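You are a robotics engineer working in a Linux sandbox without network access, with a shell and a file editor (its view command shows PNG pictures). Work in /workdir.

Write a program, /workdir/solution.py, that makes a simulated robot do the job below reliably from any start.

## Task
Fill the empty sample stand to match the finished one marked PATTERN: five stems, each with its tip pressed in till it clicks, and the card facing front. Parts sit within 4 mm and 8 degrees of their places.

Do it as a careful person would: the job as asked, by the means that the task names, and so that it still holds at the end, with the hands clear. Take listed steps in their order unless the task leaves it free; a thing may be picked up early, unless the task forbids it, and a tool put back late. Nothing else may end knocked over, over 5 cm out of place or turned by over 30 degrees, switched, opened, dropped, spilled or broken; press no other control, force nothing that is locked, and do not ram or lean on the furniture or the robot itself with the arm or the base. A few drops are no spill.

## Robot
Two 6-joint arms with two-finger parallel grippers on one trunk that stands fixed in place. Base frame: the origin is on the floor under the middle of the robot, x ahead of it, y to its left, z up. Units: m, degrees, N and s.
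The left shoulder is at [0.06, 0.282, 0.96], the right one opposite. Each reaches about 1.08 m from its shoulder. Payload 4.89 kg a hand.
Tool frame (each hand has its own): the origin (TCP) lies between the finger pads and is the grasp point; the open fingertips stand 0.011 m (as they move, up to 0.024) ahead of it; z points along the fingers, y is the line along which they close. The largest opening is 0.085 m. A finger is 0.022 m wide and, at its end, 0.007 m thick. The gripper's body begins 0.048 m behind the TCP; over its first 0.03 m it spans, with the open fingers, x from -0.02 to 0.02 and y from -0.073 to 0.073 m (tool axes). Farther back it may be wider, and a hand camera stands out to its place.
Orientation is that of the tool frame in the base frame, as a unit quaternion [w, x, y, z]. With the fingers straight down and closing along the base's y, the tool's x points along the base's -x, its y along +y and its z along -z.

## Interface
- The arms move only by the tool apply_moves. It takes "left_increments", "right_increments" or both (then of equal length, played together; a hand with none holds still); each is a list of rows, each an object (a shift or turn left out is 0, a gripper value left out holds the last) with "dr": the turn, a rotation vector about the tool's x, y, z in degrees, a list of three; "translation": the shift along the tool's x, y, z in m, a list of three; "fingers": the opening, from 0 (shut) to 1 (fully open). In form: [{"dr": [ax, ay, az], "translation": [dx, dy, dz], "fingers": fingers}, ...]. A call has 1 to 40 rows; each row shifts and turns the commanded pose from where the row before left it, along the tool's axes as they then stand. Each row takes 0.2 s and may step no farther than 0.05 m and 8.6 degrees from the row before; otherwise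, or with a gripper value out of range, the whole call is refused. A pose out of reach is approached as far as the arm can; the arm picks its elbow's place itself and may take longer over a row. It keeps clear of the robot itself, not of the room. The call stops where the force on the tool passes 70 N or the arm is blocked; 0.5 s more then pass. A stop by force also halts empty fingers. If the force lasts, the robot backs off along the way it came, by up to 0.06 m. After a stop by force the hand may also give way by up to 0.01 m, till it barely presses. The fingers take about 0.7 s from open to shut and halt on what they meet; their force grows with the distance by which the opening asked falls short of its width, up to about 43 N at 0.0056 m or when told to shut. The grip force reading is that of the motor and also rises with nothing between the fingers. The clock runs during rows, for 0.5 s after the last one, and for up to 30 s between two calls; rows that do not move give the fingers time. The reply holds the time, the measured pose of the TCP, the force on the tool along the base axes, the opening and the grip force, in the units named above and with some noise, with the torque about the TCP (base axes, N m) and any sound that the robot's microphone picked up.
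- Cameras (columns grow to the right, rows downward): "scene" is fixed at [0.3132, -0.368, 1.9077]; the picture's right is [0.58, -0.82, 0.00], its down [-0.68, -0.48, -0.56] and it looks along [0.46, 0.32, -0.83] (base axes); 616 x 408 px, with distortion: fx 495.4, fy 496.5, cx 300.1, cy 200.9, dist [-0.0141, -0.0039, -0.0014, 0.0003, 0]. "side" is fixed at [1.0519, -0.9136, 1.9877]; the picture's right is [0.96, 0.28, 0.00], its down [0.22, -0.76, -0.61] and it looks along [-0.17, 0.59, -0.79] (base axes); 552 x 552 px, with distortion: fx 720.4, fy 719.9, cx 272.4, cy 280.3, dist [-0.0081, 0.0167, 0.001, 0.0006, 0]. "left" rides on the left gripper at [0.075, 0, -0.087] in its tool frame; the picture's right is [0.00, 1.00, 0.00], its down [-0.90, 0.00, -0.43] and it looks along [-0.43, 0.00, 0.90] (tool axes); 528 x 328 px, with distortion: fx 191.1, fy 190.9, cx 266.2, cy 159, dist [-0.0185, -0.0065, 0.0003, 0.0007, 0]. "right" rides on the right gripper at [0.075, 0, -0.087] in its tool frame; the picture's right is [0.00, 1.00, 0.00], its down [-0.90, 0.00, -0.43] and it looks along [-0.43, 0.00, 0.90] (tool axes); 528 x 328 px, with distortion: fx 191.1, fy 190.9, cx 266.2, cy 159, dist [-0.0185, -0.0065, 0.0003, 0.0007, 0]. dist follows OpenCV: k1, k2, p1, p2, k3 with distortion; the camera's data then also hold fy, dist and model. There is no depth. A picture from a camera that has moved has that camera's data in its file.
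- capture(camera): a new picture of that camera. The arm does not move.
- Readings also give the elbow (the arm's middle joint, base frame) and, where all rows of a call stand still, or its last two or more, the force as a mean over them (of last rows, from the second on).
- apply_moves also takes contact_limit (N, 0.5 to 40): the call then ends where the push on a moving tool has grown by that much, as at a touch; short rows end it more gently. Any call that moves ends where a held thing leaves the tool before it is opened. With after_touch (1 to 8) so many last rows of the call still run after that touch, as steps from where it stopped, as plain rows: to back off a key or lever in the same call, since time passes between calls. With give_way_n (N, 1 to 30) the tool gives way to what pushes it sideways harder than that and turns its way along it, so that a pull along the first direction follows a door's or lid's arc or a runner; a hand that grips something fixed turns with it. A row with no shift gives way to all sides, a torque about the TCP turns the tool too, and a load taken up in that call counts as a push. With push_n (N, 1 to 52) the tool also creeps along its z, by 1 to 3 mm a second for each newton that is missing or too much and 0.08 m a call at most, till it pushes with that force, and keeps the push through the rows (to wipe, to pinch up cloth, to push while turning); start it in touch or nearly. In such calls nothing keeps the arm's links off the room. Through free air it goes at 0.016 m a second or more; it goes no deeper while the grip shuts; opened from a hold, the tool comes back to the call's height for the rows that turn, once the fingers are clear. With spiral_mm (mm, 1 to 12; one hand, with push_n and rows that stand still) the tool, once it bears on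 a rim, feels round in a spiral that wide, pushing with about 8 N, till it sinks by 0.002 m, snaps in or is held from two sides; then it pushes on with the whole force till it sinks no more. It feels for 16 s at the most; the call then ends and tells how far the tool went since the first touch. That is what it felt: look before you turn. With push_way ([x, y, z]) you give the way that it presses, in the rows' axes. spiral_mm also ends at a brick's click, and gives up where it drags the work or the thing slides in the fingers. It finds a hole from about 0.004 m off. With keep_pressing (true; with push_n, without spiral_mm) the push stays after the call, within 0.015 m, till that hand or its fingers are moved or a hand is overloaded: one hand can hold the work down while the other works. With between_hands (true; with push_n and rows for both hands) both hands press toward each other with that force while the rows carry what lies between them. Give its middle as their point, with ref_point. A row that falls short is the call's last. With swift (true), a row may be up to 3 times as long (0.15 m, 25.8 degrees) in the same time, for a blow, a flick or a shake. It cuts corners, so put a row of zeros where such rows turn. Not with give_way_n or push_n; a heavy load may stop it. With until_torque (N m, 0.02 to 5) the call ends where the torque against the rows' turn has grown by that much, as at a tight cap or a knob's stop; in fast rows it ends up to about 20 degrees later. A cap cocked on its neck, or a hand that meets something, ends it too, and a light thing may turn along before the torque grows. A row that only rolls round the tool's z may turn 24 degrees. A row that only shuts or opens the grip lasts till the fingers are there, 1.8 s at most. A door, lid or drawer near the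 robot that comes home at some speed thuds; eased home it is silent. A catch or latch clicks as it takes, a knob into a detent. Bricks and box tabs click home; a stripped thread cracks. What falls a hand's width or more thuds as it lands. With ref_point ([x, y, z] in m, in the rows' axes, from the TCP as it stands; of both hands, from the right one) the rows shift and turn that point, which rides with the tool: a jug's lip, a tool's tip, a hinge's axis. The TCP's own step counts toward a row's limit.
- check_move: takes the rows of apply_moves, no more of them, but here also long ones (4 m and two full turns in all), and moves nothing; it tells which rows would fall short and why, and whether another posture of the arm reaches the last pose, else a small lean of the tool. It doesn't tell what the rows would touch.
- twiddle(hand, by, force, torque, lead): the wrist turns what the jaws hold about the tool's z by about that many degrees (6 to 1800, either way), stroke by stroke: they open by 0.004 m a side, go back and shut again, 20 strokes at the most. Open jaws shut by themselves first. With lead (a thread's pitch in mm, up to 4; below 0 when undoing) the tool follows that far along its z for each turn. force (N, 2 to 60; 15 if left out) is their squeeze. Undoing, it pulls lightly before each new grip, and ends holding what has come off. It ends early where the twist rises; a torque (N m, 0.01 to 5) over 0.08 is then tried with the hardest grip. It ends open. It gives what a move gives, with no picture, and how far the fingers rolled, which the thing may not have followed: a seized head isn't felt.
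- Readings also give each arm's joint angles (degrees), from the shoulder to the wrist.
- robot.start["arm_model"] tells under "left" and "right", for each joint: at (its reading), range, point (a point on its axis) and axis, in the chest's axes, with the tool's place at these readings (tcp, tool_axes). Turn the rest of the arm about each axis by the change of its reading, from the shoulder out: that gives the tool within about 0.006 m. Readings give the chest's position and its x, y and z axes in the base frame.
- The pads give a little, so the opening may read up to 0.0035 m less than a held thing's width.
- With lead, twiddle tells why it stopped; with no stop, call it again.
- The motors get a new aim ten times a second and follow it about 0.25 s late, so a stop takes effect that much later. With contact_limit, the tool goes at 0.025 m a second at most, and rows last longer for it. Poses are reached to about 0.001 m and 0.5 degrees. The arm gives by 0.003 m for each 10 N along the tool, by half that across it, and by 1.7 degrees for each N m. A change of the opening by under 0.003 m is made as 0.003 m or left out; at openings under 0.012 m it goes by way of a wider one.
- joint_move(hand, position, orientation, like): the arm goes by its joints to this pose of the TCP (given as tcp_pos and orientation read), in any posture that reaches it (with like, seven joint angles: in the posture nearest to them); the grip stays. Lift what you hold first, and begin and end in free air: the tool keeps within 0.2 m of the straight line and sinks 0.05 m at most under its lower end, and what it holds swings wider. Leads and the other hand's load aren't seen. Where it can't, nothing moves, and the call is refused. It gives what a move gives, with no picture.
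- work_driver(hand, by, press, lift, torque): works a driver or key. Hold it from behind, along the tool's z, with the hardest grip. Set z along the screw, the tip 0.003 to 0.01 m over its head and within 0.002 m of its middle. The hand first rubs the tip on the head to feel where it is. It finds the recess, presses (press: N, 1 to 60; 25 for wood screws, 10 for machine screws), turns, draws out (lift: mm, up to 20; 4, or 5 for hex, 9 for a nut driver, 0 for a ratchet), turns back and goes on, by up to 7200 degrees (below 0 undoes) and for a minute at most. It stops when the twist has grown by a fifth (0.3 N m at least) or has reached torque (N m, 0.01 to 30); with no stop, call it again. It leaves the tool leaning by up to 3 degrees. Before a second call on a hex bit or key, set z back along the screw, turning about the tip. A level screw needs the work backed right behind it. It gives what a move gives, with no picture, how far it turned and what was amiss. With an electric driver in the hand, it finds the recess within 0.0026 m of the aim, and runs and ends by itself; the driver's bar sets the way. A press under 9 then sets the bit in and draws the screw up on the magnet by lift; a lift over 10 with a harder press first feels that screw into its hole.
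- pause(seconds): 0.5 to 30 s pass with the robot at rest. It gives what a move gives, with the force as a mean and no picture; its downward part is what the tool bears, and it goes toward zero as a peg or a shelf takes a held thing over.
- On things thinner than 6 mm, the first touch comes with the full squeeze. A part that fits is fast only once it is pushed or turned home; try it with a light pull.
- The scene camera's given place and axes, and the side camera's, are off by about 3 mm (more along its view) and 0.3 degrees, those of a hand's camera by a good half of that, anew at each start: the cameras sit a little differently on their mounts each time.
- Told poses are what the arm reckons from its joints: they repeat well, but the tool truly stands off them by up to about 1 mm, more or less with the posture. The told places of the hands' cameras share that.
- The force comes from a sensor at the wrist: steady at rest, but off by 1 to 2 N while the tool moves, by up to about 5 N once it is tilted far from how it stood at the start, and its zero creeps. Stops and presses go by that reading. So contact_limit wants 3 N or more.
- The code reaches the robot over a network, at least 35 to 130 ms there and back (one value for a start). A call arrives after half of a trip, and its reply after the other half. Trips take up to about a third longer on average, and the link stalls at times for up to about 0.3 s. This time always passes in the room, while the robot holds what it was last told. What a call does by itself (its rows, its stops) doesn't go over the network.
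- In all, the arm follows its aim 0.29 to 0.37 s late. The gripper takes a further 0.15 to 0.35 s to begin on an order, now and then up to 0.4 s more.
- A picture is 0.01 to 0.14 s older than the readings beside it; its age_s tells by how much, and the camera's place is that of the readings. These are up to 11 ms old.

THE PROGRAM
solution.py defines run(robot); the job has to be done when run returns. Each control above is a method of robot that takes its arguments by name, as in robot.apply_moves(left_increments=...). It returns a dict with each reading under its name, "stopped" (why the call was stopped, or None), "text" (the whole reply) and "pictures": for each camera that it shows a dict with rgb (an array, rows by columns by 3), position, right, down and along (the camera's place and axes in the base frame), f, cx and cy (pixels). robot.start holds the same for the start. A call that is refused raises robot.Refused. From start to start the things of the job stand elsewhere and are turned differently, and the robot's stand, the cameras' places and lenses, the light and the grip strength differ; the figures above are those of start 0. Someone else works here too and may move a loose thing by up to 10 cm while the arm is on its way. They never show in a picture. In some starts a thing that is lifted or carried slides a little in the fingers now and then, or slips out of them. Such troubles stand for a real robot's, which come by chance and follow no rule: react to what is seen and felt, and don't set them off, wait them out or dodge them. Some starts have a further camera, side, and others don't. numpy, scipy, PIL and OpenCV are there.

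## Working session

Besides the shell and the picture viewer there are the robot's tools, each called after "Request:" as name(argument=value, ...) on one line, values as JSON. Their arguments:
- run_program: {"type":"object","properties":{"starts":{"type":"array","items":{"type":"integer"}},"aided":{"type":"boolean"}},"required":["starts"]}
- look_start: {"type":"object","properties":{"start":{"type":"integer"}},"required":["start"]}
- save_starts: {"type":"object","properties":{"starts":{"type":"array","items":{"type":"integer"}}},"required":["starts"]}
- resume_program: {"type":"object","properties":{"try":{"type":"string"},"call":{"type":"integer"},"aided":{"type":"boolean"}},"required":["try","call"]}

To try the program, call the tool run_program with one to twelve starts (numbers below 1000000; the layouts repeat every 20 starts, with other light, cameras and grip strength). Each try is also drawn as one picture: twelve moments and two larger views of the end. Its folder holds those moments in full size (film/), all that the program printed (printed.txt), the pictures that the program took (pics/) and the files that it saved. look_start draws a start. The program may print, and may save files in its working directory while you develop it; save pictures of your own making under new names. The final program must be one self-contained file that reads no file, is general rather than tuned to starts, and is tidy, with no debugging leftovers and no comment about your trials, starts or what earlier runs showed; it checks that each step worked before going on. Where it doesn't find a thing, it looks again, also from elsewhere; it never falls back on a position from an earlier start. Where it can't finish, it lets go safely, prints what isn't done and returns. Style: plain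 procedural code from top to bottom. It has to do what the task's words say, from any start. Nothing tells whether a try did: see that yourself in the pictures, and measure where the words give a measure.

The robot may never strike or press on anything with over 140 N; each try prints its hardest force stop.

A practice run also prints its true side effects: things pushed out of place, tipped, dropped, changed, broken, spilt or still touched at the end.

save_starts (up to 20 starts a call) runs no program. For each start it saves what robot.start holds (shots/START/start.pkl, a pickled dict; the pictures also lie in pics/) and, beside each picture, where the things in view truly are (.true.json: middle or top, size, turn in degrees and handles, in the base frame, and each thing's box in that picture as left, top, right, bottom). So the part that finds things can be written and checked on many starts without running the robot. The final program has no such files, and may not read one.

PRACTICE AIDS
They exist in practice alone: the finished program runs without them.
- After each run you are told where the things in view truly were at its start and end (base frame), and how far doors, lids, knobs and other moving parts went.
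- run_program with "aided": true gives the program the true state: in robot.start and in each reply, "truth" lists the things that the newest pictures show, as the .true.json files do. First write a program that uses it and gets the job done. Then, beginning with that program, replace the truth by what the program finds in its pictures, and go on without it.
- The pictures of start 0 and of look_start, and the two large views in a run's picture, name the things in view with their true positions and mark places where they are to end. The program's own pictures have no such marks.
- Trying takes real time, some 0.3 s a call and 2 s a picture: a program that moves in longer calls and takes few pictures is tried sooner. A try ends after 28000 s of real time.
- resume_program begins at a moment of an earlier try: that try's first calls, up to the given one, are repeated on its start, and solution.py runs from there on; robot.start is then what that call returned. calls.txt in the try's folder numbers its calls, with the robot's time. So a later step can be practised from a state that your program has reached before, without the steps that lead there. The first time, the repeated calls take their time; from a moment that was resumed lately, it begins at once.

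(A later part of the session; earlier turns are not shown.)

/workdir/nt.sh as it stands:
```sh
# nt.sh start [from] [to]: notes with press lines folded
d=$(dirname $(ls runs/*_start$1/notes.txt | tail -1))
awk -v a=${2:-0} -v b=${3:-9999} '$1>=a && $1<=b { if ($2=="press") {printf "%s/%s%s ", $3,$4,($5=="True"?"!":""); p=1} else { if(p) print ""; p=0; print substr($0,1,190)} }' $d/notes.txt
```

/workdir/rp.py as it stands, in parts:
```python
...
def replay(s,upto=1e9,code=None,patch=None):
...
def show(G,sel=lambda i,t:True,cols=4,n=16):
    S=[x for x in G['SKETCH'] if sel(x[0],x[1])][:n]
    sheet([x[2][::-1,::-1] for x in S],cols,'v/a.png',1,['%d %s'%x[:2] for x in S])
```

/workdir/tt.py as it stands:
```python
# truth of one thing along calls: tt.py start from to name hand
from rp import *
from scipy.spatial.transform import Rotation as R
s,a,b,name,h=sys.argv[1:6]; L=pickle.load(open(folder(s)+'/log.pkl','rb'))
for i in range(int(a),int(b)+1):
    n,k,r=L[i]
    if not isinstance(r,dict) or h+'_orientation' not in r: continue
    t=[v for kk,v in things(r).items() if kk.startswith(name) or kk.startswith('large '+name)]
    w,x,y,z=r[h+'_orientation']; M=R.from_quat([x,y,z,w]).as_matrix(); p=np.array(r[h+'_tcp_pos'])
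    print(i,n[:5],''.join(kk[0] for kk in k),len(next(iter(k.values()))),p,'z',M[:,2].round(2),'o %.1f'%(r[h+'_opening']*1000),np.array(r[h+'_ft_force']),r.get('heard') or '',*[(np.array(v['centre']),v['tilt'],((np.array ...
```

Request:
run_program(starts=[208,209,210,211,212,213,214,215,216,217], aided=true)

```text
start 208: the program ran to its end; ended at 1007 s after 477 calls; force stops 0; side effects: none; picture: runs/034_start208/film.png
truly, at the start (base frame, m): empty sample stand middle [0.855, 0.007, 0.765], turned -85.0 degrees; header card middle [0.854, -0.232, 0.808], turned -89.0 degrees; pink sample stem middle [0.717, 0.243, 0.784], turned -91.0 degrees; white sample stem middle [0.718, 0.381, 0.784], turned -91.0 degrees; blue sample stem middle [0.716, 0.197, 0.784], turned -91.0 degrees; gold sample stem middle [0.717, 0.335, 0.784], turned -91.0 degrees; green sample stem middle [0.717, 0.289, 0.784], turned -91.0 degrees; mascara brush middle [0.743, -0.296, 0.754], turned -157.0 degrees; silicone tip middle [0.781, -0.318, 0.773], turned -89.0 degrees; large flocked tip middle [0.78, -0.276, 0.774], turned -89.0 degrees; steel ball tip middle [0.779, -0.234, 0.771], turned -89.0 degrees; stem board middle [0.717, 0.289, 0.756], turned -91.0 degrees; tip board middle [0.814, -0.233, 0.765], turned -89.0 degrees; pattern stand middle [0.838, 0.284, 0.803], turned -99.0 degrees
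truly, at the end (base frame, m): empty sample stand middle [0.856, 0.007, 0.765], turned -84.0 degrees; header card middle [0.88, 0.01, 0.813], turned -84.0 degrees; pink sample stem middle [0.834, 0.089, 0.785], turned -130.0 degrees; white sample stem middle [0.838, 0.047, 0.785], turned -99.0 degrees; blue sample stem middle [0.842, 0.005, 0.785], turned -99.0 degrees; gold sample stem middle [0.847, -0.036, 0.785], turned -99.0 degrees; green sample stem middle [0.851, -0.078, 0.785], turned -119.0 degrees; mascara brush middle [0.834, 0.089, 0.824], turned 75.0 degrees; silicone tip middle [0.838, 0.047, 0.821], turned -38.0 degrees; large flocked tip middle [0.842, 0.005, 0.822], turned -39.0 degrees; steel ball tip middle [0.847, -0.036, 0.819], turned -39.0 degrees; lip brush middle [0.851, -0.078, 0.824], turned -176.0 degrees; stem board middle [0.717, 0.289, 0.756], turned -91.0 degrees; tip tray middle [0.745, 0.669, 0.757], turned 0.0 degrees
truly, parts that move: right press trigger slides from 0 (shut) to 3 (open) mm: -0 at the start, -0 to -0 on the way, -0 at the end; staking pin slides from 0 (shut) to 6 (open) mm: -0 at the start, -0 to -0 on the way, -0 at the end
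Setback: the green stem slipped out of the fingers
The stand matches the pattern.

start 209: the program ran to its end; ended at 957 s after 445 calls; force stops 0; side effects: none; picture: runs/034_start209/film.png
truly, at the start (base frame, m): empty sample stand middle [0.763, -0.012, 0.765], turned -83.0 degrees; header card middle [0.806, -0.28, 0.808], turned -90.0 degrees; pink sample stem middle [0.666, 0.195, 0.784], turned -79.0 degrees; white sample stem middle [0.639, 0.331, 0.784], turned -79.0 degrees; blue sample stem middle [0.675, 0.149, 0.784], turned -79.0 degrees; gold sample stem middle [0.648, 0.285, 0.784], turned -79.0 degrees; green sample stem middle [0.657, 0.24, 0.784], turned -79.0 degrees; mascara brush middle [0.655, 0.011, 0.754], turned 132.0 degrees; silicone tip middle [0.694, -0.44, 0.756], turned 35.0 degrees; large flocked tip middle [0.668, -0.385, 0.755], turned -144.0 degrees; steel ball tip middle [0.731, -0.28, 0.771], turned -90.0 degrees; lip brush middle [0.653, -0.317, 0.754], turned -146.0 degrees; stem board middle [0.657, 0.24, 0.756], turned -79.0 degrees; tip board middle [0.766, -0.28, 0.765], turned -90.0 degrees
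truly, at the end (base frame, m): empty sample stand middle [0.762, -0.011, 0.765], turned -84.0 degrees; header card middle [0.784, -0.009, 0.813], turned -84.0 degrees; pink sample stem middle [0.74, 0.071, 0.785], turned -118.0 degrees; white sample stem middle [0.744, 0.029, 0.785], turned -85.0 degrees; blue sample stem middle [0.749, -0.012, 0.785], turned -85.0 degrees; gold sample stem middle [0.753, -0.054, 0.785], turned -87.0 degrees; green sample stem middle [0.757, -0.096, 0.785], turned -86.0 degrees; mascara brush middle [0.74, 0.071, 0.824], turned -145.0 degrees; silicone tip middle [0.744, 0.029, 0.821], turned -173.0 degrees; large flocked tip middle [0.748, -0.012, 0.822], turned -152.0 degrees; steel ball tip middle [0.753, -0.054, 0.819], turned -39.0 degrees; lip brush middle [0.757, -0.096, 0.824], turned -62.0 degrees; tip tray middle [0.695, 0.619, 0.757], turned 0.0 degrees; flocked tip middle [0.738, 0.608, 0.757], turned -75.0 degrees; mobile phone middle [0.7, 0.7, 0.754], turned -87.0 degrees; stem board middle [0.657, 0.241, 0.756], turned -79.0 degrees
truly, parts that move: right press trigger slides from 0 (shut) to 3 (open) mm: -0 at the start, -0 to -0 on the way, -0 at the end; staking pin slides from 0 (shut) to 6 (open) mm: -0 at the start, -0 to -0 on the way, -0 at the end
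The stand matches the pattern.

start 210: the program ran to its end; ended at 890 s after 442 calls; force stops 0; side effects: none; picture: runs/034_start210/film.png
truly, at the start (base frame, m): empty sample stand middle [0.699, -0.056, 0.765], turned -87.0 degrees; header card middle [0.757, -0.348, 0.808], turned -86.0 degrees; pink sample stem middle [0.617, 0.146, 0.784], turned -88.0 degrees; white sample stem middle [0.612, 0.284, 0.784], turned -88.0 degrees; blue sample stem middle [0.618, 0.099, 0.784], turned -88.0 degrees; gold sample stem middle [0.614, 0.238, 0.784], turned -88.0 degrees; green sample stem middle [0.615, 0.192, 0.784], turned -88.0 degrees; mascara brush middle [0.776, -0.121, 0.754], turned -123.0 degrees; silicone tip middle [0.709, -0.483, 0.756], turned -6.0 degrees; large flocked tip middle [0.685, -0.395, 0.774], turned -86.0 degrees; steel ball tip middle [0.682, -0.354, 0.771], turned -86.0 degrees; lip brush middle [0.769, -0.197, 0.754], turned -176.0 degrees; tip board middle [0.717, -0.351, 0.765], turned -86.0 degrees; finished wand middle [0.897, -0.281, 0.763], turned 88.0 degrees; finished wand middle [0.897, -0.314, 0.763], turned 92.0 degrees; stem board middle [0.615, 0.192, 0.756], turned -88.0 degrees
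truly, at the end (base frame, m): empty sample stand middle [0.699, -0.056, 0.765], turned -87.0 degrees; header card middle [0.721, -0.054, 0.813], turned -87.0 degrees; pink sample stem middle [0.681, 0.028, 0.785], turned -131.0 degrees; white sample stem middle [0.683, -0.014, 0.785], turned -87.0 degrees; blue sample stem middle [0.685, -0.056, 0.785], turned -101.0 degrees; gold sample stem middle [0.688, -0.098, 0.785], turned -29.0 degrees; green sample stem middle [0.69, -0.14, 0.785], turned -100.0 degrees; mascara brush middle [0.681, 0.028, 0.824], turned -154.0 degrees; silicone tip middle [0.683, -0.014, 0.821], turned 161.0 degrees; large flocked tip middle [0.685, -0.056, 0.822], turned -37.0 degrees; steel ball tip middle [0.688, -0.098, 0.819], turned -38.0 degrees; lip brush middle [0.69, -0.14, 0.824], turned -109.0 degrees; tip tray middle [0.645, 0.569, 0.757], turned 0.0 degrees; flocked tip middle [0.684, 0.567, 0.757], turned -81.0 degrees; flocked tip middle [0.687, 0.558, 0.757], turned -75.0 degrees; flocked tip middle [0.689, 0.579, 0.757], turned -78.0 degrees
truly, parts that move: right press trigger slides from 0 (shut) to 3 (open) mm: -0 at the start, -0 to -0 on the way, -0 at the end; staking pin slides from 0 (shut) to 6 (open) mm: -0 at the start, -0 to -0 on the way, -0 at the end
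Setback: the gold stem slipped out of the fingers
The stand matches the pattern.

start 211: the program ran to its end; ended at 974 s after 461 calls; force stops 0; side effects: none; picture: runs/034_start211/film.png
truly, at the start (base frame, m): empty sample stand middle [0.884, 0.022, 0.765], turned -76.0 degrees; header card middle [0.899, -0.241, 0.808], turned -87.0 degrees; pink sample stem middle [0.761, 0.255, 0.784], turned -78.0 degrees; white sample stem middle [0.733, 0.391, 0.784], turned -78.0 degrees; blue sample stem middle [0.77, 0.21, 0.784], turned -78.0 degrees; gold sample stem middle [0.742, 0.345, 0.784], turned -78.0 degrees; green sample stem middle [0.751, 0.3, 0.784], turned -78.0 degrees; mascara brush middle [0.879, -0.45, 0.754], turned -137.0 degrees; silicone tip middle [0.828, -0.329, 0.773], turned -87.0 degrees; large flocked tip middle [0.826, -0.287, 0.774], turned -87.0 degrees; steel ball tip middle [0.824, -0.245, 0.771], turned -87.0 degrees; lip brush middle [0.754, -0.04, 0.754], turned -114.0 degrees; stem board middle [0.751, 0.3, 0.756], turned -78.0 degrees; tip board middle [0.859, -0.243, 0.765], turned -87.0 degrees; pattern stand middle [0.903, 0.331, 0.803], turned -85.0 degrees
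truly, at the end (base frame, m): empty sample stand middle [0.883, 0.022, 0.765], turned -76.0 degrees; header card middle [0.905, 0.027, 0.813], turned -76.0 degrees; pink sample stem middle [0.85, 0.1, 0.785], turned -109.0 degrees; white sample stem middle [0.86, 0.059, 0.785], turned -78.0 degrees; blue sample stem middle [0.87, 0.018, 0.785], turned -73.0 degrees; gold sample stem middle [0.88, -0.022, 0.785], turned -79.0 degrees; green sample stem middle [0.89, -0.063, 0.785], turned -81.0 degrees; mascara brush middle [0.85, 0.1, 0.824], turned -151.0 degrees; silicone tip middle [0.86, 0.059, 0.821], turned -26.0 degrees; large flocked tip middle [0.87, 0.018, 0.822], turned -28.0 degrees; steel ball tip middle [0.88, -0.022, 0.819], turned -28.0 degrees; lip brush middle [0.89, -0.063, 0.824], turned -118.0 degrees; stem board middle [0.751, 0.3, 0.756], turned -78.0 degrees
truly, parts that move: right press trigger slides from 0 (shut) to 3 (open) mm: -0 at the start, -0 to -0 on the way, -0 at the end; staking pin slides from 0 (shut) to 6 (open) mm: -0 at the start, -0 to -0 on the way, -0 at the end; right press air lever turns from 90 (shut) to 0 (open) degrees: 0 at the start, 0 to 0 on the way, 0 at the end
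The stand matches the pattern.

start 212: the program ran to its end; ended at 804 s after 441 calls; force stops 0; side effects: none; picture: runs/034_start212/film.png
truly, at the start (base frame, m): empty sample stand middle [0.768, -0.098, 0.765], turned -97.0 degrees; header card middle [0.801, -0.341, 0.808], turned -83.0 degrees; pink sample stem middle [0.64, 0.172, 0.784], turned -113.0 degrees; white sample stem middle [0.695, 0.299, 0.784], turned -113.0 degrees; blue sample stem middle [0.622, 0.13, 0.784], turned -113.0 degrees; gold sample stem middle [0.677, 0.257, 0.784], turned -113.0 degrees; green sample stem middle [0.659, 0.214, 0.784], turned -113.0 degrees; mascara brush middle [0.704, 0.073, 0.754], turned 113.0 degrees; silicone tip middle [0.737, -0.434, 0.773], turned -83.0 degrees; large flocked tip middle [0.732, -0.392, 0.774], turned -83.0 degrees; steel ball tip middle [0.727, -0.35, 0.771], turned -83.0 degrees; lip brush middle [0.671, -0.101, 0.754], turned -127.0 degrees; stem board middle [0.659, 0.214, 0.756], turned -113.0 degrees; tip board middle [0.761, -0.346, 0.765], turned -83.0 degrees; pattern stand middle [0.809, 0.176, 0.803], turned -91.0 degrees
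truly, at the end (base frame, m): empty sample stand middle [0.773, -0.097, 0.765], turned -98.0 degrees; header card middle [0.792, -0.099, 0.813], turned -98.0 degrees; pink sample stem middle [0.771, -0.012, 0.785], turned -167.0 degrees; white sample stem middle [0.765, -0.054, 0.785], turned -138.0 degrees; blue sample stem middle [0.76, -0.095, 0.785], turned -136.0 degrees; gold sample stem middle [0.753, -0.137, 0.785], turned -136.0 degrees; green sample stem middle [0.748, -0.178, 0.785], turned -137.0 degrees; mascara brush middle [0.771, -0.012, 0.824], turned 146.0 degrees; silicone tip middle [0.765, -0.054, 0.821], turned -65.0 degrees; large flocked tip middle [0.76, -0.095, 0.822], turned -44.0 degrees; steel ball tip middle [0.753, -0.137, 0.819], turned -44.0 degrees; lip brush middle [0.748, -0.178, 0.824], turned -117.0 degrees; tip tray middle [0.695, 0.569, 0.757], turned 0.0 degrees; mobile phone middle [0.7, 0.65, 0.754], turned -87.0 degrees; tip board middle [0.763, -0.347, 0.765], turned -83.0 degrees; stem board middle [0.659, 0.214, 0.756], turned -113.0 degrees
truly, parts that move: right press trigger slides from 0 (shut) to 3 (open) mm: -0 at the start, -0 to -0 on the way, -0 at the end; staking pin slides from 0 (shut) to 6 (open) mm: -0 at the start, -0 to -0 on the way, -0 at the end
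The stand matches the pattern.

start 213: the program ran to its end; ended at 959 s after 448 calls; force stops 0; side effects: none; picture: runs/034_start213/film.png
truly, at the start (base frame, m): empty sample stand middle [0.803, -0.083, 0.765], turned -79.0 degrees; header card middle [0.806, -0.38, 0.808], turned -90.0 degrees; pink sample stem middle [0.667, 0.096, 0.784], turned -93.0 degrees; white sample stem middle [0.675, 0.234, 0.784], turned -93.0 degrees; blue sample stem middle [0.665, 0.05, 0.784], turned -93.0 degrees; gold sample stem middle [0.672, 0.188, 0.784], turned -93.0 degrees; green sample stem middle [0.67, 0.142, 0.784], turned -93.0 degrees; mascara brush middle [0.609, -0.273, 0.754], turned 154.0 degrees; silicone tip middle [0.646, -0.533, 0.756], turned -129.0 degrees; large flocked tip middle [0.731, -0.422, 0.774], turned -90.0 degrees; steel ball tip middle [0.731, -0.38, 0.771], turned -90.0 degrees; lip brush middle [0.698, -0.523, 0.754], turned -40.0 degrees; tip board middle [0.766, -0.38, 0.765], turned -90.0 degrees; stem board middle [0.67, 0.142, 0.756], turned -93.0 degrees; finished wand middle [0.947, -0.331, 0.763], turned 88.0 degrees; finished wand middle [0.947, -0.364, 0.763], turned 92.0 degrees
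truly, at the end (base frame, m): empty sample stand middle [0.806, -0.083, 0.765], turned -81.0 degrees; header card middle [0.829, -0.08, 0.813], turned -81.0 degrees; pink sample stem middle [0.778, -0.003, 0.785], turned -156.0 degrees; white sample stem middle [0.785, -0.043, 0.785], turned -96.0 degrees; blue sample stem middle [0.792, -0.085, 0.785], turned -96.0 degrees; gold sample stem middle [0.799, -0.126, 0.785], turned -97.0 degrees; green sample stem middle [0.806, -0.168, 0.785], turned -98.0 degrees; mascara brush middle [0.778, -0.003, 0.824], turned -146.0 degrees; silicone tip middle [0.785, -0.043, 0.821], turned 21.0 degrees; large flocked tip middle [0.792, -0.085, 0.822], turned -36.0 degrees; lip brush middle [0.806, -0.168, 0.824], turned -152.0 degrees; tip tray middle [0.695, 0.519, 0.757], turned 0.0 degrees; mobile phone middle [0.7, 0.6, 0.754], turned -87.0 degrees; flocked tip middle [0.734, 0.517, 0.757], turned -81.0 degrees; flocked tip middle [0.737, 0.508, 0.757], turned -75.0 degrees; flocked tip middle [0.739, 0.529, 0.757], turned -78.0 degrees
truly, parts that move: right press trigger slides from 0 (shut) to 3 (open) mm: -0 at the start, -0 to -0 on the way, -0 at the end; staking pin slides from 0 (shut) to 6 (open) mm: -0 at the start, -0 to -0 on the way, -0 at the end
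Setback: the silicone tip slipped out of the fingers
Setback: the silicone tip slipped out of the fingers
Setback: the right hand's move was cut short: stopped in row 3 (right hand): the held thing left the tool; the commanded pose is now the measured one
The stand matches the pattern.

start 214: the program ran to its end; ended at 2463 s after 1100 calls; force stops 0; side effects: none; picture: runs/034_start214/film.png
truly, at the start (base frame, m): empty sample stand middle [0.849, 0.088, 0.765], turned -78.0 degrees; header card middle [0.854, -0.173, 0.808], turned -99.0 degrees; pink sample stem middle [0.731, 0.299, 0.784], turned -90.0 degrees; white sample stem middle [0.731, 0.437, 0.784], turned -90.0 degrees; blue sample stem middle [0.731, 0.252, 0.784], turned -90.0 degrees; gold sample stem middle [0.731, 0.391, 0.784], turned -90.0 degrees; green sample stem middle [0.731, 0.345, 0.784], turned -90.0 degrees; mascara brush middle [0.694, -0.131, 0.754], turned 120.0 degrees; silicone tip middle [0.692, -0.326, 0.756], turned -19.0 degrees; large flocked tip middle [0.773, -0.202, 0.774], turned -99.0 degrees; lip brush middle [0.861, -0.343, 0.754], turned -120.0 degrees; stem board middle [0.731, 0.345, 0.756], turned -90.0 degrees; tip board middle [0.814, -0.167, 0.765], turned -99.0 degrees; pattern stand middle [0.852, 0.352, 0.803], turned -92.0 degrees
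truly, at the end (base frame, m): empty sample stand middle [0.849, 0.091, 0.765], turned -78.0 degrees; header card middle [0.854, -0.173, 0.808], turned -99.0 degrees; pink sample stem middle [0.818, 0.17, 0.785], turned -122.0 degrees; white sample stem middle [0.683, -0.281, 0.758], turned 40.0 degrees; blue sample stem middle [0.705, -0.113, 0.777], turned -102.0 degrees; gold sample stem middle [0.679, -0.313, 0.759], turned -126.0 degrees; green sample stem middle [0.853, 0.006, 0.785], turned -93.0 degrees; mascara brush middle [0.818, 0.17, 0.824], turned -95.0 degrees; silicone tip middle [0.654, -0.259, 0.756], turned 50.0 degrees; large flocked tip middle [0.852, 0.095, 0.774], turned -1.0 degrees; steel ball tip middle [0.794, 0.033, 0.754], turned -65.0 degrees; lip brush middle [0.853, 0.006, 0.824], turned -112.0 degrees; stem board middle [0.731, 0.345, 0.756], turned -90.0 degrees; pattern stand middle [0.852, 0.352, 0.803], turned -92.0 degrees; right press trigger middle [0.948, 0.173, 0.785], slid to -0.0 (shut 0.0, open 0.003); applicator wand middle [0.959, 0.536, 0.763], turned 179.0 degrees
truly, parts that move: right press trigger slides from 0 (shut) to 3 (open) mm: -0 at the start, -0 to -0 on the way, -0 at the end; staking pin slides from 0 (shut) to 6 (open) mm: -0 at the start, -0 to -0 on the way, -0 at the end
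Setback: the flocked tip has not clicked
Setback: the fingers did not get hold of the flocked tip
Setback: the fingers did not get hold of the flocked tip
Setback: the fingers did not get hold of the white stem
Setback: the steel ball tip has not clicked
Setback: the fingers did not get hold of the flocked tip
Setback: the fingers did not get hold of the flocked tip

start 215: the program ran to its end; ended at 706 s after 370 calls; force stops 0; side effects: none; picture: runs/034_start215/film.png
truly, at the start (base frame, m): empty sample stand middle [0.683, -0.082, 0.765], turned -100.0 degrees; header card middle [0.706, -0.33, 0.808], turned -90.0 degrees; pink sample stem middle [0.581, 0.149, 0.784], turned -90.0 degrees; white sample stem middle [0.581, 0.287, 0.784], turned -90.0 degrees; blue sample stem middle [0.581, 0.102, 0.784], turned -90.0 degrees; gold sample stem middle [0.581, 0.241, 0.784], turned -90.0 degrees; green sample stem middle [0.581, 0.195, 0.784], turned -90.0 degrees; mascara brush middle [0.509, -0.166, 0.754], turned 164.0 degrees; silicone tip middle [0.584, -0.5, 0.756], turned 88.0 degrees; large flocked tip middle [0.631, -0.372, 0.774], turned -90.0 degrees; steel ball tip middle [0.631, -0.33, 0.771], turned -90.0 degrees; lip brush middle [0.569, -0.349, 0.754], turned -154.0 degrees; stem board middle [0.581, 0.195, 0.756], turned -90.0 degrees; pattern stand middle [0.673, 0.184, 0.803], turned -90.0 degrees; tip board middle [0.666, -0.33, 0.765], turned -90.0 degrees; staking pin middle [0.835, 0.089, 0.796], slid to -0.0 (shut 0.0, open 0.006)
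truly, at the end (base frame, m): empty sample stand middle [0.682, -0.082, 0.765], turned -100.0 degrees; header card middle [0.707, -0.088, 0.813], turned -100.0 degrees; pink sample stem middle [0.684, 0.003, 0.785], turned -115.0 degrees; white sample stem middle [0.676, -0.038, 0.785], turned -116.0 degrees; blue sample stem middle [0.668, -0.08, 0.785], turned -115.0 degrees; gold sample stem middle [0.66, -0.121, 0.785], turned -115.0 degrees; green sample stem middle [0.654, -0.163, 0.785], turned -115.0 degrees; mascara brush middle [0.684, 0.003, 0.824], turned -120.0 degrees; silicone tip middle [0.676, -0.038, 0.821], turned -141.0 degrees; large flocked tip middle [0.668, -0.08, 0.822], turned -55.0 degrees; steel ball tip middle [0.66, -0.121, 0.819], turned -55.0 degrees; lip brush middle [0.653, -0.163, 0.824], turned -168.0 degrees; flocked tip middle [0.587, 0.553, 0.757], turned -111.0 degrees; tip tray middle [0.595, 0.569, 0.757], turned 0.0 degrees; flocked tip middle [0.634, 0.567, 0.757], turned -81.0 degrees; flocked tip middle [0.637, 0.558, 0.757], turned -75.0 degrees
truly, parts that move: staking pin slides from 0 (shut) to 6 (open) mm: -0 at the start, -0 to -0 on the way, -0 at the end; right press trigger slides from 0 (shut) to 3 (open) mm: -0 at the start, -0 to -0 on the way, -0 at the end
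The stand matches the pattern.

start 216: the program ran to its end; ended at 749 s after 372 calls; force stops 0; side effects: none; picture: runs/034_start216/film.png
truly, at the start (base frame, m): empty sample stand middle [0.798, -0.066, 0.765], turned -72.0 degrees; header card middle [0.856, -0.33, 0.808], turned -90.0 degrees; pink sample stem middle [0.717, 0.143, 0.784], turned -74.0 degrees; white sample stem middle [0.679, 0.276, 0.784], turned -74.0 degrees; blue sample stem middle [0.73, 0.099, 0.784], turned -74.0 degrees; gold sample stem middle [0.692, 0.232, 0.784], turned -74.0 degrees; green sample stem middle [0.705, 0.187, 0.784], turned -74.0 degrees; mascara brush middle [0.667, -0.291, 0.754], turned 169.0 degrees; silicone tip middle [0.718, -0.471, 0.756], turned 75.0 degrees; large flocked tip middle [0.781, -0.372, 0.774], turned -90.0 degrees; steel ball tip middle [0.781, -0.33, 0.771], turned -90.0 degrees; lip brush middle [0.693, -0.142, 0.754], turned 88.0 degrees; stem board middle [0.705, 0.187, 0.756], turned -74.0 degrees; flocked tip middle [0.723, 0.546, 0.757], turned -97.0 degrees; flocked tip middle [0.704, 0.557, 0.757], turned -71.0 degrees; flocked tip middle [0.737, 0.553, 0.757], turned -111.0 degrees
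truly, at the end (base frame, m): empty sample stand middle [0.799, -0.066, 0.765], turned -73.0 degrees; header card middle [0.818, -0.061, 0.813], turned -73.0 degrees; pink sample stem middle [0.76, 0.01, 0.785], turned -100.0 degrees; white sample stem middle [0.773, -0.03, 0.785], turned -71.0 degrees; blue sample stem middle [0.785, -0.07, 0.785], turned -67.0 degrees; gold sample stem middle [0.798, -0.111, 0.785], turned -70.0 degrees; green sample stem middle [0.81, -0.151, 0.785], turned -71.0 degrees; mascara brush middle [0.76, 0.01, 0.824], turned -143.0 degrees; silicone tip middle [0.773, -0.03, 0.821], turned -129.0 degrees; large flocked tip middle [0.785, -0.07, 0.822], turned -28.0 degrees; steel ball tip middle [0.798, -0.111, 0.819], turned -27.0 degrees; lip brush middle [0.811, -0.15, 0.824], turned -96.0 degrees; tip tray middle [0.745, 0.569, 0.757], turned 0.0 degrees; mobile phone middle [0.75, 0.65, 0.754], turned -87.0 degrees; flocked tip middle [0.787, 0.558, 0.757], turned -75.0 degrees
truly, parts that move: right press trigger slides from 0 (shut) to 3 (open) mm: -0 at the start, -0 to -0 on the way, -0 at the end; staking pin slides from 0 (shut) to 6 (open) mm: -0 at the start, -0 to -0 on the way, -0 at the end
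The stand matches the pattern.

start 217: the program ran to its end; ended at 899 s after 432 calls; force stops 0; side effects: none; picture: runs/034_start217/film.png
truly, at the start (base frame, m): empty sample stand middle [0.849, 0.047, 0.765], turned -77.0 degrees; header card middle [0.853, -0.234, 0.808], turned -87.0 degrees; pink sample stem middle [0.719, 0.252, 0.784], turned -88.0 degrees; white sample stem middle [0.714, 0.39, 0.784], turned -88.0 degrees; blue sample stem middle [0.721, 0.206, 0.784], turned -88.0 degrees; gold sample stem middle [0.716, 0.344, 0.784], turned -88.0 degrees; green sample stem middle [0.718, 0.298, 0.784], turned -88.0 degrees; mascara brush middle [0.724, 0.086, 0.754], turned -144.0 degrees; silicone tip middle [0.799, -0.361, 0.756], turned -86.0 degrees; large flocked tip middle [0.78, -0.28, 0.774], turned -87.0 degrees; steel ball tip middle [0.778, -0.238, 0.771], turned -87.0 degrees; lip brush middle [0.697, -0.227, 0.754], turned -151.0 degrees; stem board middle [0.718, 0.298, 0.756], turned -88.0 degrees; tip board middle [0.813, -0.236, 0.765], turned -87.0 degrees; pattern stand middle [0.854, 0.334, 0.803], turned -87.0 degrees
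truly, at the end (base frame, m): empty sample stand middle [0.849, 0.049, 0.765], turned -77.0 degrees; header card middle [0.874, 0.055, 0.813], turned -77.0 degrees; pink sample stem middle [0.816, 0.127, 0.785], turned -120.0 degrees; white sample stem middle [0.826, 0.087, 0.785], turned -92.0 degrees; blue sample stem middle [0.836, 0.046, 0.785], turned -89.0 degrees; gold sample stem middle [0.845, 0.005, 0.785], turned -91.0 degrees; green sample stem middle [0.855, -0.036, 0.785], turned -124.0 degrees; mascara brush middle [0.816, 0.127, 0.824], turned 127.0 degrees; silicone tip middle [0.826, 0.087, 0.821], turned -54.0 degrees; large flocked tip middle [0.836, 0.046, 0.822], turned -27.0 degrees; steel ball tip middle [0.845, 0.005, 0.819], turned -28.0 degrees; lip brush middle [0.855, -0.036, 0.824], turned -98.0 degrees; stem board middle [0.718, 0.298, 0.756], turned -88.0 degrees; tip tray middle [0.745, 0.669, 0.757], turned 0.0 degrees
truly, parts that move: right press trigger slides from 0 (shut) to 3 (open) mm: -0 at the start, -0 to -0 on the way, -0 at the end; staking pin slides from 0 (shut) to 6 (open) mm: -0 at the start, -0 to -0 on the way, -0 at the end
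The stand matches the pattern.
```

```bash
cd /workdir && python3 ev.py 034 214 | cut -c1-130; n=$(grep -m1 "has not clicked" runs/034_start214/notes.txt | cut -d' ' -f1); sh nt.sh 214 $((n-45)) $((n+2)) | cut -c1-260
```

```text
214
   314 SETBACK the flocked tip has not clicked
   314 fell flocked tip [0.836 0.091 0.811]->[0.848 0.099 0.774] tilt 91
   403 JUMP flocked tip [0.847 0.1   0.774]->[0.85  0.093 0.774] tilt 91
   404 JUMP flocked tip [0.85  0.093 0.774]->[0.849 0.08  0.774] tilt 91
   404 JUMP gold stem [0.842 0.044 0.785]->[0.842 0.032 0.785] tilt 0
   404 JUMP green stem [0.851 0.003 0.785]->[ 0.85  -0.009  0.785] tilt 0
   404 JUMP mascara brush [0.816 0.167 0.824]->[0.815 0.155 0.824] tilt 0
   404 JUMP pink stem [0.816 0.167 0.785]->[0.815 0.155 0.785] tilt 0
   404 JUMP stand [0.847 0.089 0.765]->[0.847 0.076 0.765] tilt 0
   404 SETBACK the fingers did not get hold of the flocked tip
   511 JUMP silicone tip [ 0.706 -0.312  0.814]->[ 0.658 -0.255  0.756] tilt 94
   511 JUMP white stem [ 0.706 -0.312  0.777]->[ 0.681 -0.284  0.758] tilt 94
   514 fell gold stem [ 0.701 -0.31   0.796]->[ 0.73  -0.345  0.759] tilt 90
   536 SETBACK the fingers did not get hold of the flocked tip
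   568 SETBACK the fingers did not get hold of the white stem
   763 SETBACK the steel ball tip has not clicked
   909 JUMP steel ball tip [0.837 0.036 0.823]->[0.794 0.033 0.754] tilt 79
   968 JUMP silicone tip [ 0.707 -0.312  0.813]->[ 0.655 -0.259  0.756] tilt 94
   968 JUMP white stem [ 0.707 -0.312  0.777]->[ 0.683 -0.282  0.758] tilt 94
   971 fell gold stem [ 0.703 -0.31   0.794]->[ 0.679 -0.313  0.759] tilt 90
   993 SETBACK the fingers did not get hold of the flocked tip
   1032 JUMP flocked tip [0.852 0.085 0.774]->[0.852 0.095 0.774] tilt 91
   1032 JUMP green stem [ 0.853 -0.004  0.785]->[0.853 0.006 0.785] tilt 0
   1032 JUMP lip brush [ 0.853 -0.004  0.824]->[0.853 0.006 0.824] tilt 0
   1032 JUMP mascara brush [0.818 0.16  0.824]->[0.818 0.17  0.824] tilt 0
   1032 JUMP pink stem [0.818 0.16  0.785]->[0.818 0.17  0.785] tilt 0
   1032 JUMP stand [0.849 0.081 0.765]->[0.849 0.091 0.765] tilt 0
   1033 SETBACK the fingers did not get hold of the flocked tip
   1100 END real 1082.2 cpu 172.3 sim 2462.5
5.2/2.5 6.6/2.4 8.2/2.3 
273 peck [4.4 0.000]
0.500/3.7 0.600/2.7 0.900/0.772 0.400/-0.028 0.600/-1.2 0.600/-2.2 
282 peck [-0.400 0.000]
0.700/4.3 0.600/3.3 0.600/2.3 0.600/1.2 1.0/-0.528 1.1/-1.5 0.400/-2.4 
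292 peck [-4.4 -2.0]
-0.200/3.6 0.800/2.8 2.9/2.6 4.7/2.4 6.4/2.3 9.4/2.3 
301 peck [-4.4 2.0]
0.100/4.5 0.000/2.4 0.200/1.5 2.2/1.2 3.9/0.974 0.000/-2.1 -0.100/-3.3 -0.100/-4.2 0.000/-5.1 0.100/-7.1 -0.200/-7.9 
314 SETBACK the flocked tip has not clicked
```

```bash
cd /workdir && sh nt.sh 214 236 272 | cut -c1-200; python3 tt.py 214 250 262 flocked right | cut -c1-200; cat > t65.py <<'E'
from rp import *
G=replay(sys.argv[1],upto=int(sys.argv[3]))
show(G,lambda i,t:i>=int(sys.argv[2]),cols=4,n=12)
E
python3 t65.py 214 238 264
```

```text
237 sight flocked tip 0.995 [0.006 -1.2 0.000]
240 pick flocked tip right False 0.544
241 width 10.1
242 lift 0.100 10.1
243 lift -0.500 10.1
244 lift -0.100 10.1
248 goal flocked tip 0.345 0.479 [0.353 0.780 0.408] [0.247 0.195 0.000] [-0.605 -0.150 -0.493]
251 held flocked tip 0.506 0 0.522 [-10.4 0.220 2.9] [0.884 -0.028 0.000]
254 held flocked tip 0.494 0 0.533 [-10.4 0.125 2.9] [0.762 -0.094 -0.000]
255 peck [0.000 0.000]
-0.500/3.7 -0.500/2.8 -0.400/1.7 -0.600/0.872 -0.400/-1.3 -0.100/-2.5 
264 peck [-4.4 0.000]
0.700/3.6 1.3/2.8 3.4/2.6 5.2/2.5 6.6/2.4 8.2/2.3 
252 apply r 4 [0.835 0.083 0.85 ] z [ 0.35  0.54 -0.77] o 10.1 [-1.9 -1.5  1. ]  (array([0.84 , 0.094, 0.833]), 1, array([ 2.,  2., 20.])) 
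255 apply r 4 [0.835 0.083 0.846] z [ 0.35  0.54 -0.77] o 10.1 [-1.6 -1.9  1.4]  (array([0.84 , 0.093, 0.829]), 1, array([ 2.,  1., 20.])) 
256 apply rc 4 [0.835 0.084 0.842] z [ 0.35  0.54 -0.77] o 10.1 [-1.1 -1.5  0.8]  (array([0.84 , 0.094, 0.825]), 1, array([ 2.,  2., 20.])) 
257 apply r 3 [0.835 0.083 0.84 ] z [ 0.35  0.54 -0.77] o 10.1 [-1.  -1.8  0.9]  (array([0.84 , 0.094, 0.823]), 1, array([ 2.,  1., 21.])) 
258 apply r 3 [0.835 0.083 0.839] z [ 0.35  0.54 -0.77] o 9.5 [-1.3 -1.9  0.9]  (array([0.84 , 0.093, 0.822]), 1, array([ 3.,  1., 20.])) 
259 apply r 3 [0.835 0.083 0.838] z [ 0.35  0.54 -0.77] o 9.2 [-1.3 -1.6  1. ]  (array([0.84 , 0.094, 0.821]), 0, array([ 2.,  1., 21.])) 
260 apply r 3 [0.835 0.083 0.837] z [ 0.35  0.54 -0.77] o 9.2 [-1.5 -1.5  0.8]  (array([0.84 , 0.094, 0.82 ]), 0, array([ 2.,  1., 21.])) 
261 apply r 3 [0.835 0.083 0.835] z [ 0.35  0.54 -0.77] o 9.2 [-2.  -1.7  1. ]  (array([0.84 , 0.094, 0.818]), 0, array([ 2.,  1., 21.])) 
262 apply r 3 [0.835 0.083 0.834] z [ 0.35  0.54 -0.77] o 9.2 [-2.  -1.4  1.3]  (array([0.84 , 0.094, 0.817]), 0, array([ 2.,  2., 20.])) 
replay stops at 264
```

View /workdir/v/a.png

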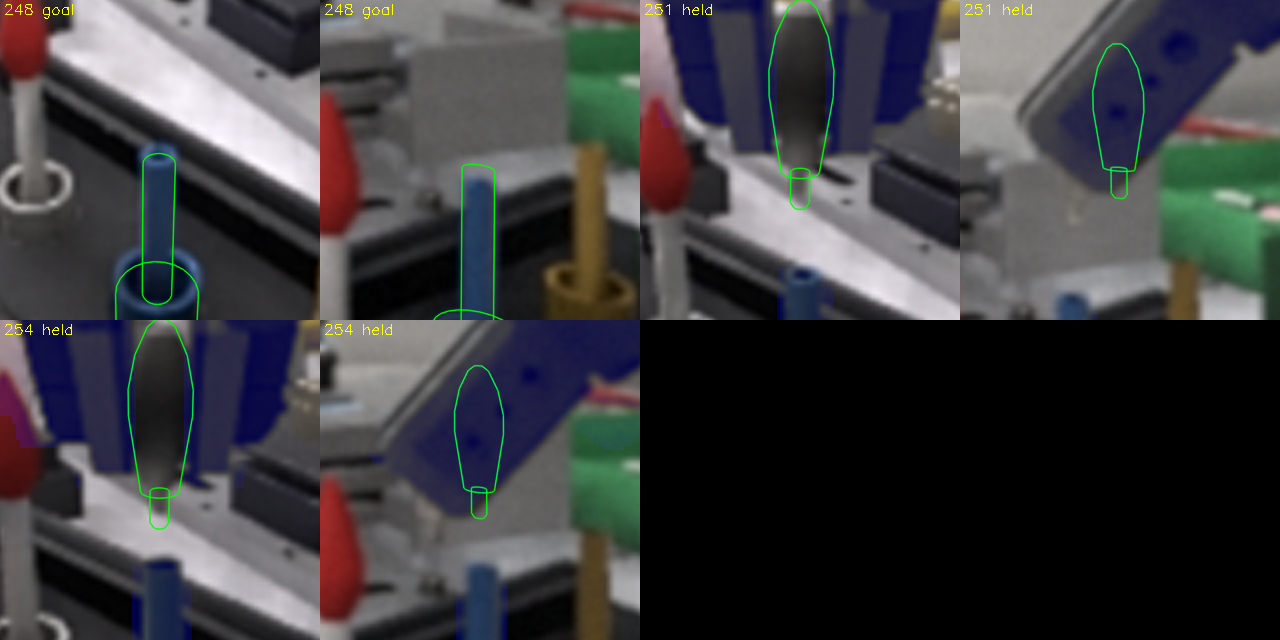

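```bash
cd /workdir && sh nt.sh 214 314 770 | grep -v "found\| spot \|card \[\|lift\|width" | cut -c1-175 | sed 's/  */ /g' | head -80
```

```text
314 SETBACK the flocked tip has not clicked
333 standing [[ste 0.548] [pin 0.496] [whi 0.391] [blu 0.481] [gol 0.530] [gre 0.504] [mas 0.421] [sil 0.625]]
333 suspects [[1.7 0.847 0.103] [0.974 0.728 0.255] [0.959 0.730 0.393] [0.952 0.730 0.439] [0.897 0.730 0.300] [0.853 0.730 0.346]]
340 fits 3 [[flo 1.8]] flocked tip [0.846 0.099 0.774] [-0.008 1.000 -0.017] None
343 sight blue stem 0.455 [1.7 1.3 0.000]
347 pick blue stem right False 0.235
362 fits 3 [[blu 1.3]] blue stem [0.705 -0.115 0.777] [0.000 0.000 1.0] None
369 fits 3 [[flo 1.8]] flocked tip [0.845 0.100 0.774] [0.016 1.000 -0.017] None
371 sight white stem 0.723 [-0.201 0.723 0.000]
374 pick white stem left False -0.290
390 fits 3 [[whi 0.906]] white stem [0.706 -0.314 0.777] [0.000 0.000 1.0] None
397 fits 3 [[whi 0.873] [flo 1.7]] flocked tip [0.845 0.101 0.774] [0.028 0.999 -0.017] None
397 fits 3 [[whi 0.647]] white stem [0.880 0.098 0.778] [0.047 -0.998 -0.035] None
399 sight flocked tip 1.8 [0.640 -1.1 -0.000]
402 pick flocked tip left False -3.9
404 SETBACK the fingers did not get hold of the flocked tip
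422 standing [[ste 0.553] [pin 0.507] [gol 0.530] [gre 0.572] [mas 0.363]]
422 suspects [[1.8 0.850 0.085] [0.832 0.706 -0.135] [0.803 0.907 0.079] [0.786 0.893 -0.021] [0.762 0.910 0.021] [0.752 0.904 0.129]]
429 fits 3 [[whi 0.940] [flo 1.7]] flocked tip [0.847 0.081 0.774] [0.072 0.997 -0.017] None
429 fits 3 [[whi 0.689]] white stem [0.885 0.062 0.778] [-0.384 0.923 -0.035] None
436 fits 3 [[whi 0.513]] white stem [0.712 -0.143 0.759] [0.221 0.975 -0.035] None
443 fits 3 [[whi 0.475]] white stem [0.912 0.112 0.759] [0.057 -0.998 -0.035] None
451 fits 3 [[whi 0.540]] white stem [0.910 0.015 0.759] [0.166 -0.986 -0.035] None
459 fits 3 [[whi 0.546]] white stem [0.908 0.050 0.759] [-0.086 0.996 -0.035] None
477 suspects [[0.911 0.729 0.345] [0.894 0.729 0.391] [0.880 0.729 0.437] [0.830 0.764 0.319] [0.818 0.766 0.408] [0.807 0.764 0.357]]
483 fits 3 [[whi 0.699]] white stem [0.749 0.313 0.771] [0.249 0.968 -0.035] None
489 fits 3 [[whi 0.650]] white stem [0.748 0.355 0.771] [0.323 0.946 -0.035] None
495 fits 3 [[whi 0.753]] white stem [0.707 0.407 0.771] [-0.209 0.977 -0.035] None
501 fits 3 [[whi 0.817]] white stem [0.752 0.309 0.759] [0.268 0.963 -0.035] None
503 sight gold stem 1.0 [0.000 0.000 0.000]
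506 pick gold stem left False -0.165
522 fits 3 [[gol 1.2]] gold stem [0.731 -0.344 0.759] [0.671 -0.741 -0.035] None
529 fits 3 [[flo 1.8]] flocked tip [0.847 0.081 0.774] [0.067 0.998 -0.017] None
531 sight flocked tip 1.9 [1.1 0.827 0.000]
534 pick flocked tip left False -4.5
536 SETBACK the fingers did not get hold of the flocked tip
554 standing [[ste 0.561] [pin 0.486] [gre 0.535] [mas 0.363]]
554 suspects [[1.5 0.850 0.084] [1.2 0.695 -0.290] [1.2 0.670 -0.275] [0.786 0.838 0.030] [0.693 0.730 0.294] [0.584 0.866 0.454]]
561 fits 3 [[flo 1.5]] flocked tip [0.847 0.080 0.774] [0.074 0.997 -0.017] None
563 sight white stem 0.838 [1.4 0.364 -0.000]
566 pick white stem left False 0.637
568 SETBACK the fingers did not get hold of the white stem
586 standing [[ste 0.575] [pin 0.494] [gre 0.527] [mas 0.369]]
586 suspects [[0.859 0.733 0.295] [0.582 0.758 0.319] [0.777 0.758 0.298] [0.639 0.729 0.437] [0.635 0.729 0.253] [0.630 0.729 0.345]]
593 fits 3 [[whi 0.625]] white stem [0.753 0.307 0.759] [0.294 0.955 -0.035] None
599 fits 3 [[whi 0.755]] white stem [0.753 0.291 0.759] [0.315 -0.948 -0.035] None
605 fits 3 [[whi 0.719]] white stem [0.748 0.403 0.771] [0.308 0.951 -0.035] None
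611 fits 3 [[whi 0.808]] white stem [0.708 0.258 0.763] [-0.303 0.919 0.252] None
629 suspects [[1.4 0.661 -0.260] [1.3 0.697 -0.297] [0.911 0.729 0.345] [0.844 0.729 0.391] [0.814 0.911 0.237] [0.790 0.766 0.318]]
636 fits 3 [[whi 1.3]] white stem [0.681 -0.282 0.759] [-0.630 0.776 -0.035] None
638 sight white stem 1.7 [0.234 0.168 -0.000]
641 pick white stem right False 0.091
649 goal white stem 0.479 0.533 [-0.115 -0.132 -0.225] [0.042 0.062 -0.090] [-0.225 0.125 -0.509]
652 held white stem 1.3 0 0.567 [-4.3 0.522 1.1] [1.0 2.3 0.000]
655 held white stem 1.3 0 0.575 [-3.7 0.547 0.774] [1.1 0.949 0.000]
658 held white stem 1.2 0 0.547 [-3.6 0.546 0.810] [1.1 1.1 0.000]
659 peck [0.000 0.000]
660 lower True 13.7
662 spiral None 2.5 [-3.1 -2.8 -11.3]
666 sight blue stem 1.6 [2.8 -0.092 -0.000]
669 pick blue stem right False -0.065
677 goal blue stem 0.489 0.606 [-0.352 0.543 0.199] [0.047 0.042 0.058] [0.610 0.616 -0.070]
680 held blue stem 1.1 0 0.519 [-3.8 0.511 1.2] [1.8 -1.6 -0.000]
683 held blue stem 1.0 0 0.556 [-5.7 0.453 2.6] [1.4 -0.580 -0.000]
686 held blue stem 1.000 0 0.510 [-5.4 0.500 2.1] [1.6 -1.3 -0.000]
687 peck [0.000 0.000]
688 lower True 13.2
690 spiral None 2.2 [-1.0 -2.5 -11.0]
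694 sight gold stem 1.4 [-1.6 0.144 -0.000]
697 pick gold stem right False 0.221
705 goal gold stem 0.596 0.631 [0.335 0.717 -0.584] [-0.008 0.021 0.001] [-0.417 0.254 -0.649]
708 held gold stem 1.1 0 0.623 [-1.4 0.417 2.6] [0.893 -3.2 -0.000]
711 held gold stem 1.1 0 0.570 [-2.9 0.365 2.9] [0.775 -0.778 0.000]
714 held gold stem 1.1 0 0.532 [-3.0 0.375 2.8] [0.786 0.693 0.000]
715 peck [0.000 0.000]
716 lower True 14.3
718 spiral None 3.4 [-4.3 -1.3 -11.0]
722 sight steel ball tip 1.0 [0.001 0.250 0.000]
725 pick steel ball tip right False 0.544
733 goal steel ball tip 0.360 0.475 [-0.011 0.226 0.223] [0.217 0.104 0.000] [-1.0 -0.229 -0.778]
```

```bash
cd /workdir && sh nt.sh 214 30 235 | grep "held\|spiral\|lower\|pick" | cut -c1-110 | head -40; sh nt.sh 214 733 765 | cut -c1-200; python3 tt.py 214 681 690 blue right | cut -c1-200 | sed -n '2p;$p'; cat > t65.py <<'E'
from rp import *
G=replay(sys.argv[1],upto=max(map(int,sys.argv[2:]))+2)
show(G,lambda i,t:str(i) in sys.argv[2:],cols=4,n=12)
E
python3 t65.py 214 658 686 714 739 | tail -1
```

```text
53 pick pink stem left False -0.665
64 held pink stem 1.4 0 0.525 [0.277 0.365 -0.033] [-0.212 0.692 0.000]
67 held pink stem 1.4 0 0.483 [0.267 0.381 -0.131] [0.380 0.832 0.000]
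69 lower True -0.044
76 pick white stem left False -0.265
87 held white stem 1.3 0 0.555 [0.834 0.814 -0.272] [0.820 1.1 0.000]
90 held white stem 1.3 0 0.587 [0.797 0.801 -0.363] [0.842 1.2 0.000]
92 lower True 8.6
94 spiral None -0.588 [0.100 -0.400 -9.3]
101 pick blue stem left False 0.435
112 held blue stem 1.2 0 0.594 [1.3 0.421 -0.541] [0.048 0.547 0.000]
115 held blue stem 1.3 0 0.594 [1.3 0.514 -0.651] [0.328 -1.6 0.000]
117 lower True 0.517
124 pick gold stem left False -0.465
135 held gold stem 1.3 0 0.587 [1.1 0.743 0.029] [0.597 -0.908 0.000]
138 held gold stem 1.3 0 0.564 [1.1 0.761 -0.023] [0.632 -0.772 0.000]
140 lower True -0.088
147 pick green stem left False 0.135
158 held green stem 1.2 0 0.649 [0.342 0.523 -0.328] [0.014 0.019 0.000]
161 held green stem 1.2 0 0.589 [0.563 0.633 -0.480] [0.285 -0.352 0.000]
163 lower True 9.3
165 spiral None -0.074 [-1.1 -0.200 -9.4]
173 pick mascara brush right False 0.171
184 held mascara brush 1.3 0 0.529 [-2.4 0.596 -0.099] [3.5 -1.2 -0.000]
187 held mascara brush 1.2 0 0.610 [-1.7 1.2 -0.136] [4.7 -2.3 -0.000]
190 held mascara brush 1.2 0 0.555 [-1.8 1.5 -0.120] [5.2 -2.4 -0.000]
208 pick silicone tip right False 0.281
219 held silicone tip 1.5 0 0.724 [-3.2 0.016 1.6] [-0.352 -2.3 -0.000]
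222 held silicone tip 1.4 0 0.707 [-3.1 0.004 1.7] [-0.397 -3.0 -0.000]
733 goal steel ball tip 0.360 0.475 [-0.011 0.226 0.223] [0.217 0.104 0.000] [-1.0 -0.229 -0.778]
736 held steel ball tip 0.772 0 0.403 [-1.7 0.612 -2.6] [-1.4 0.043 0.000]
739 held steel ball tip 0.704 0 0.533 [-1.4 -0.605 0.834] [-0.778 -0.260 0.000]
742 held steel ball tip 0.737 0 0.466 [-1.5 0.347 -2.8] [-2.5 0.700 0.000]
745 held steel ball tip 0.731 0 0.480 [-1.6 0.366 -2.8] [-2.5 0.752 0.000]
746 peck [0.000 0.000]
1.0/4.1 2.0/3.2 3.1/2.4 4.2/2.1 5.6/1.4 7.3/0.905 7.3/0.213 8.6/-0.595 9.5/-0.880 9.6/-2.2 11.4/-2.6 11.7/-3.8 11.4/-5.1 13.1/-5.1 10.8/-7.6 
763 SETBACK the steel ball tip has not clicked
684 apply r 4 [0.831 0.069 0.836] z [ 0.35  0.5  -0.79] o 6.4 [-2.1 -2.3  0.7]  (array([0.835, 0.077, 0.807]), 1, array([10.,  1., 28.])) 
690 apply r 1 [0.83  0.068 0.815] z [ 0.34  0.49 -0.8 ] o 6.4 [-2.4 -2.2  1. ]  (array([0.834, 0.075, 0.785]), 2, array([11.,  1., 29.])) 
replay stops at 741
```

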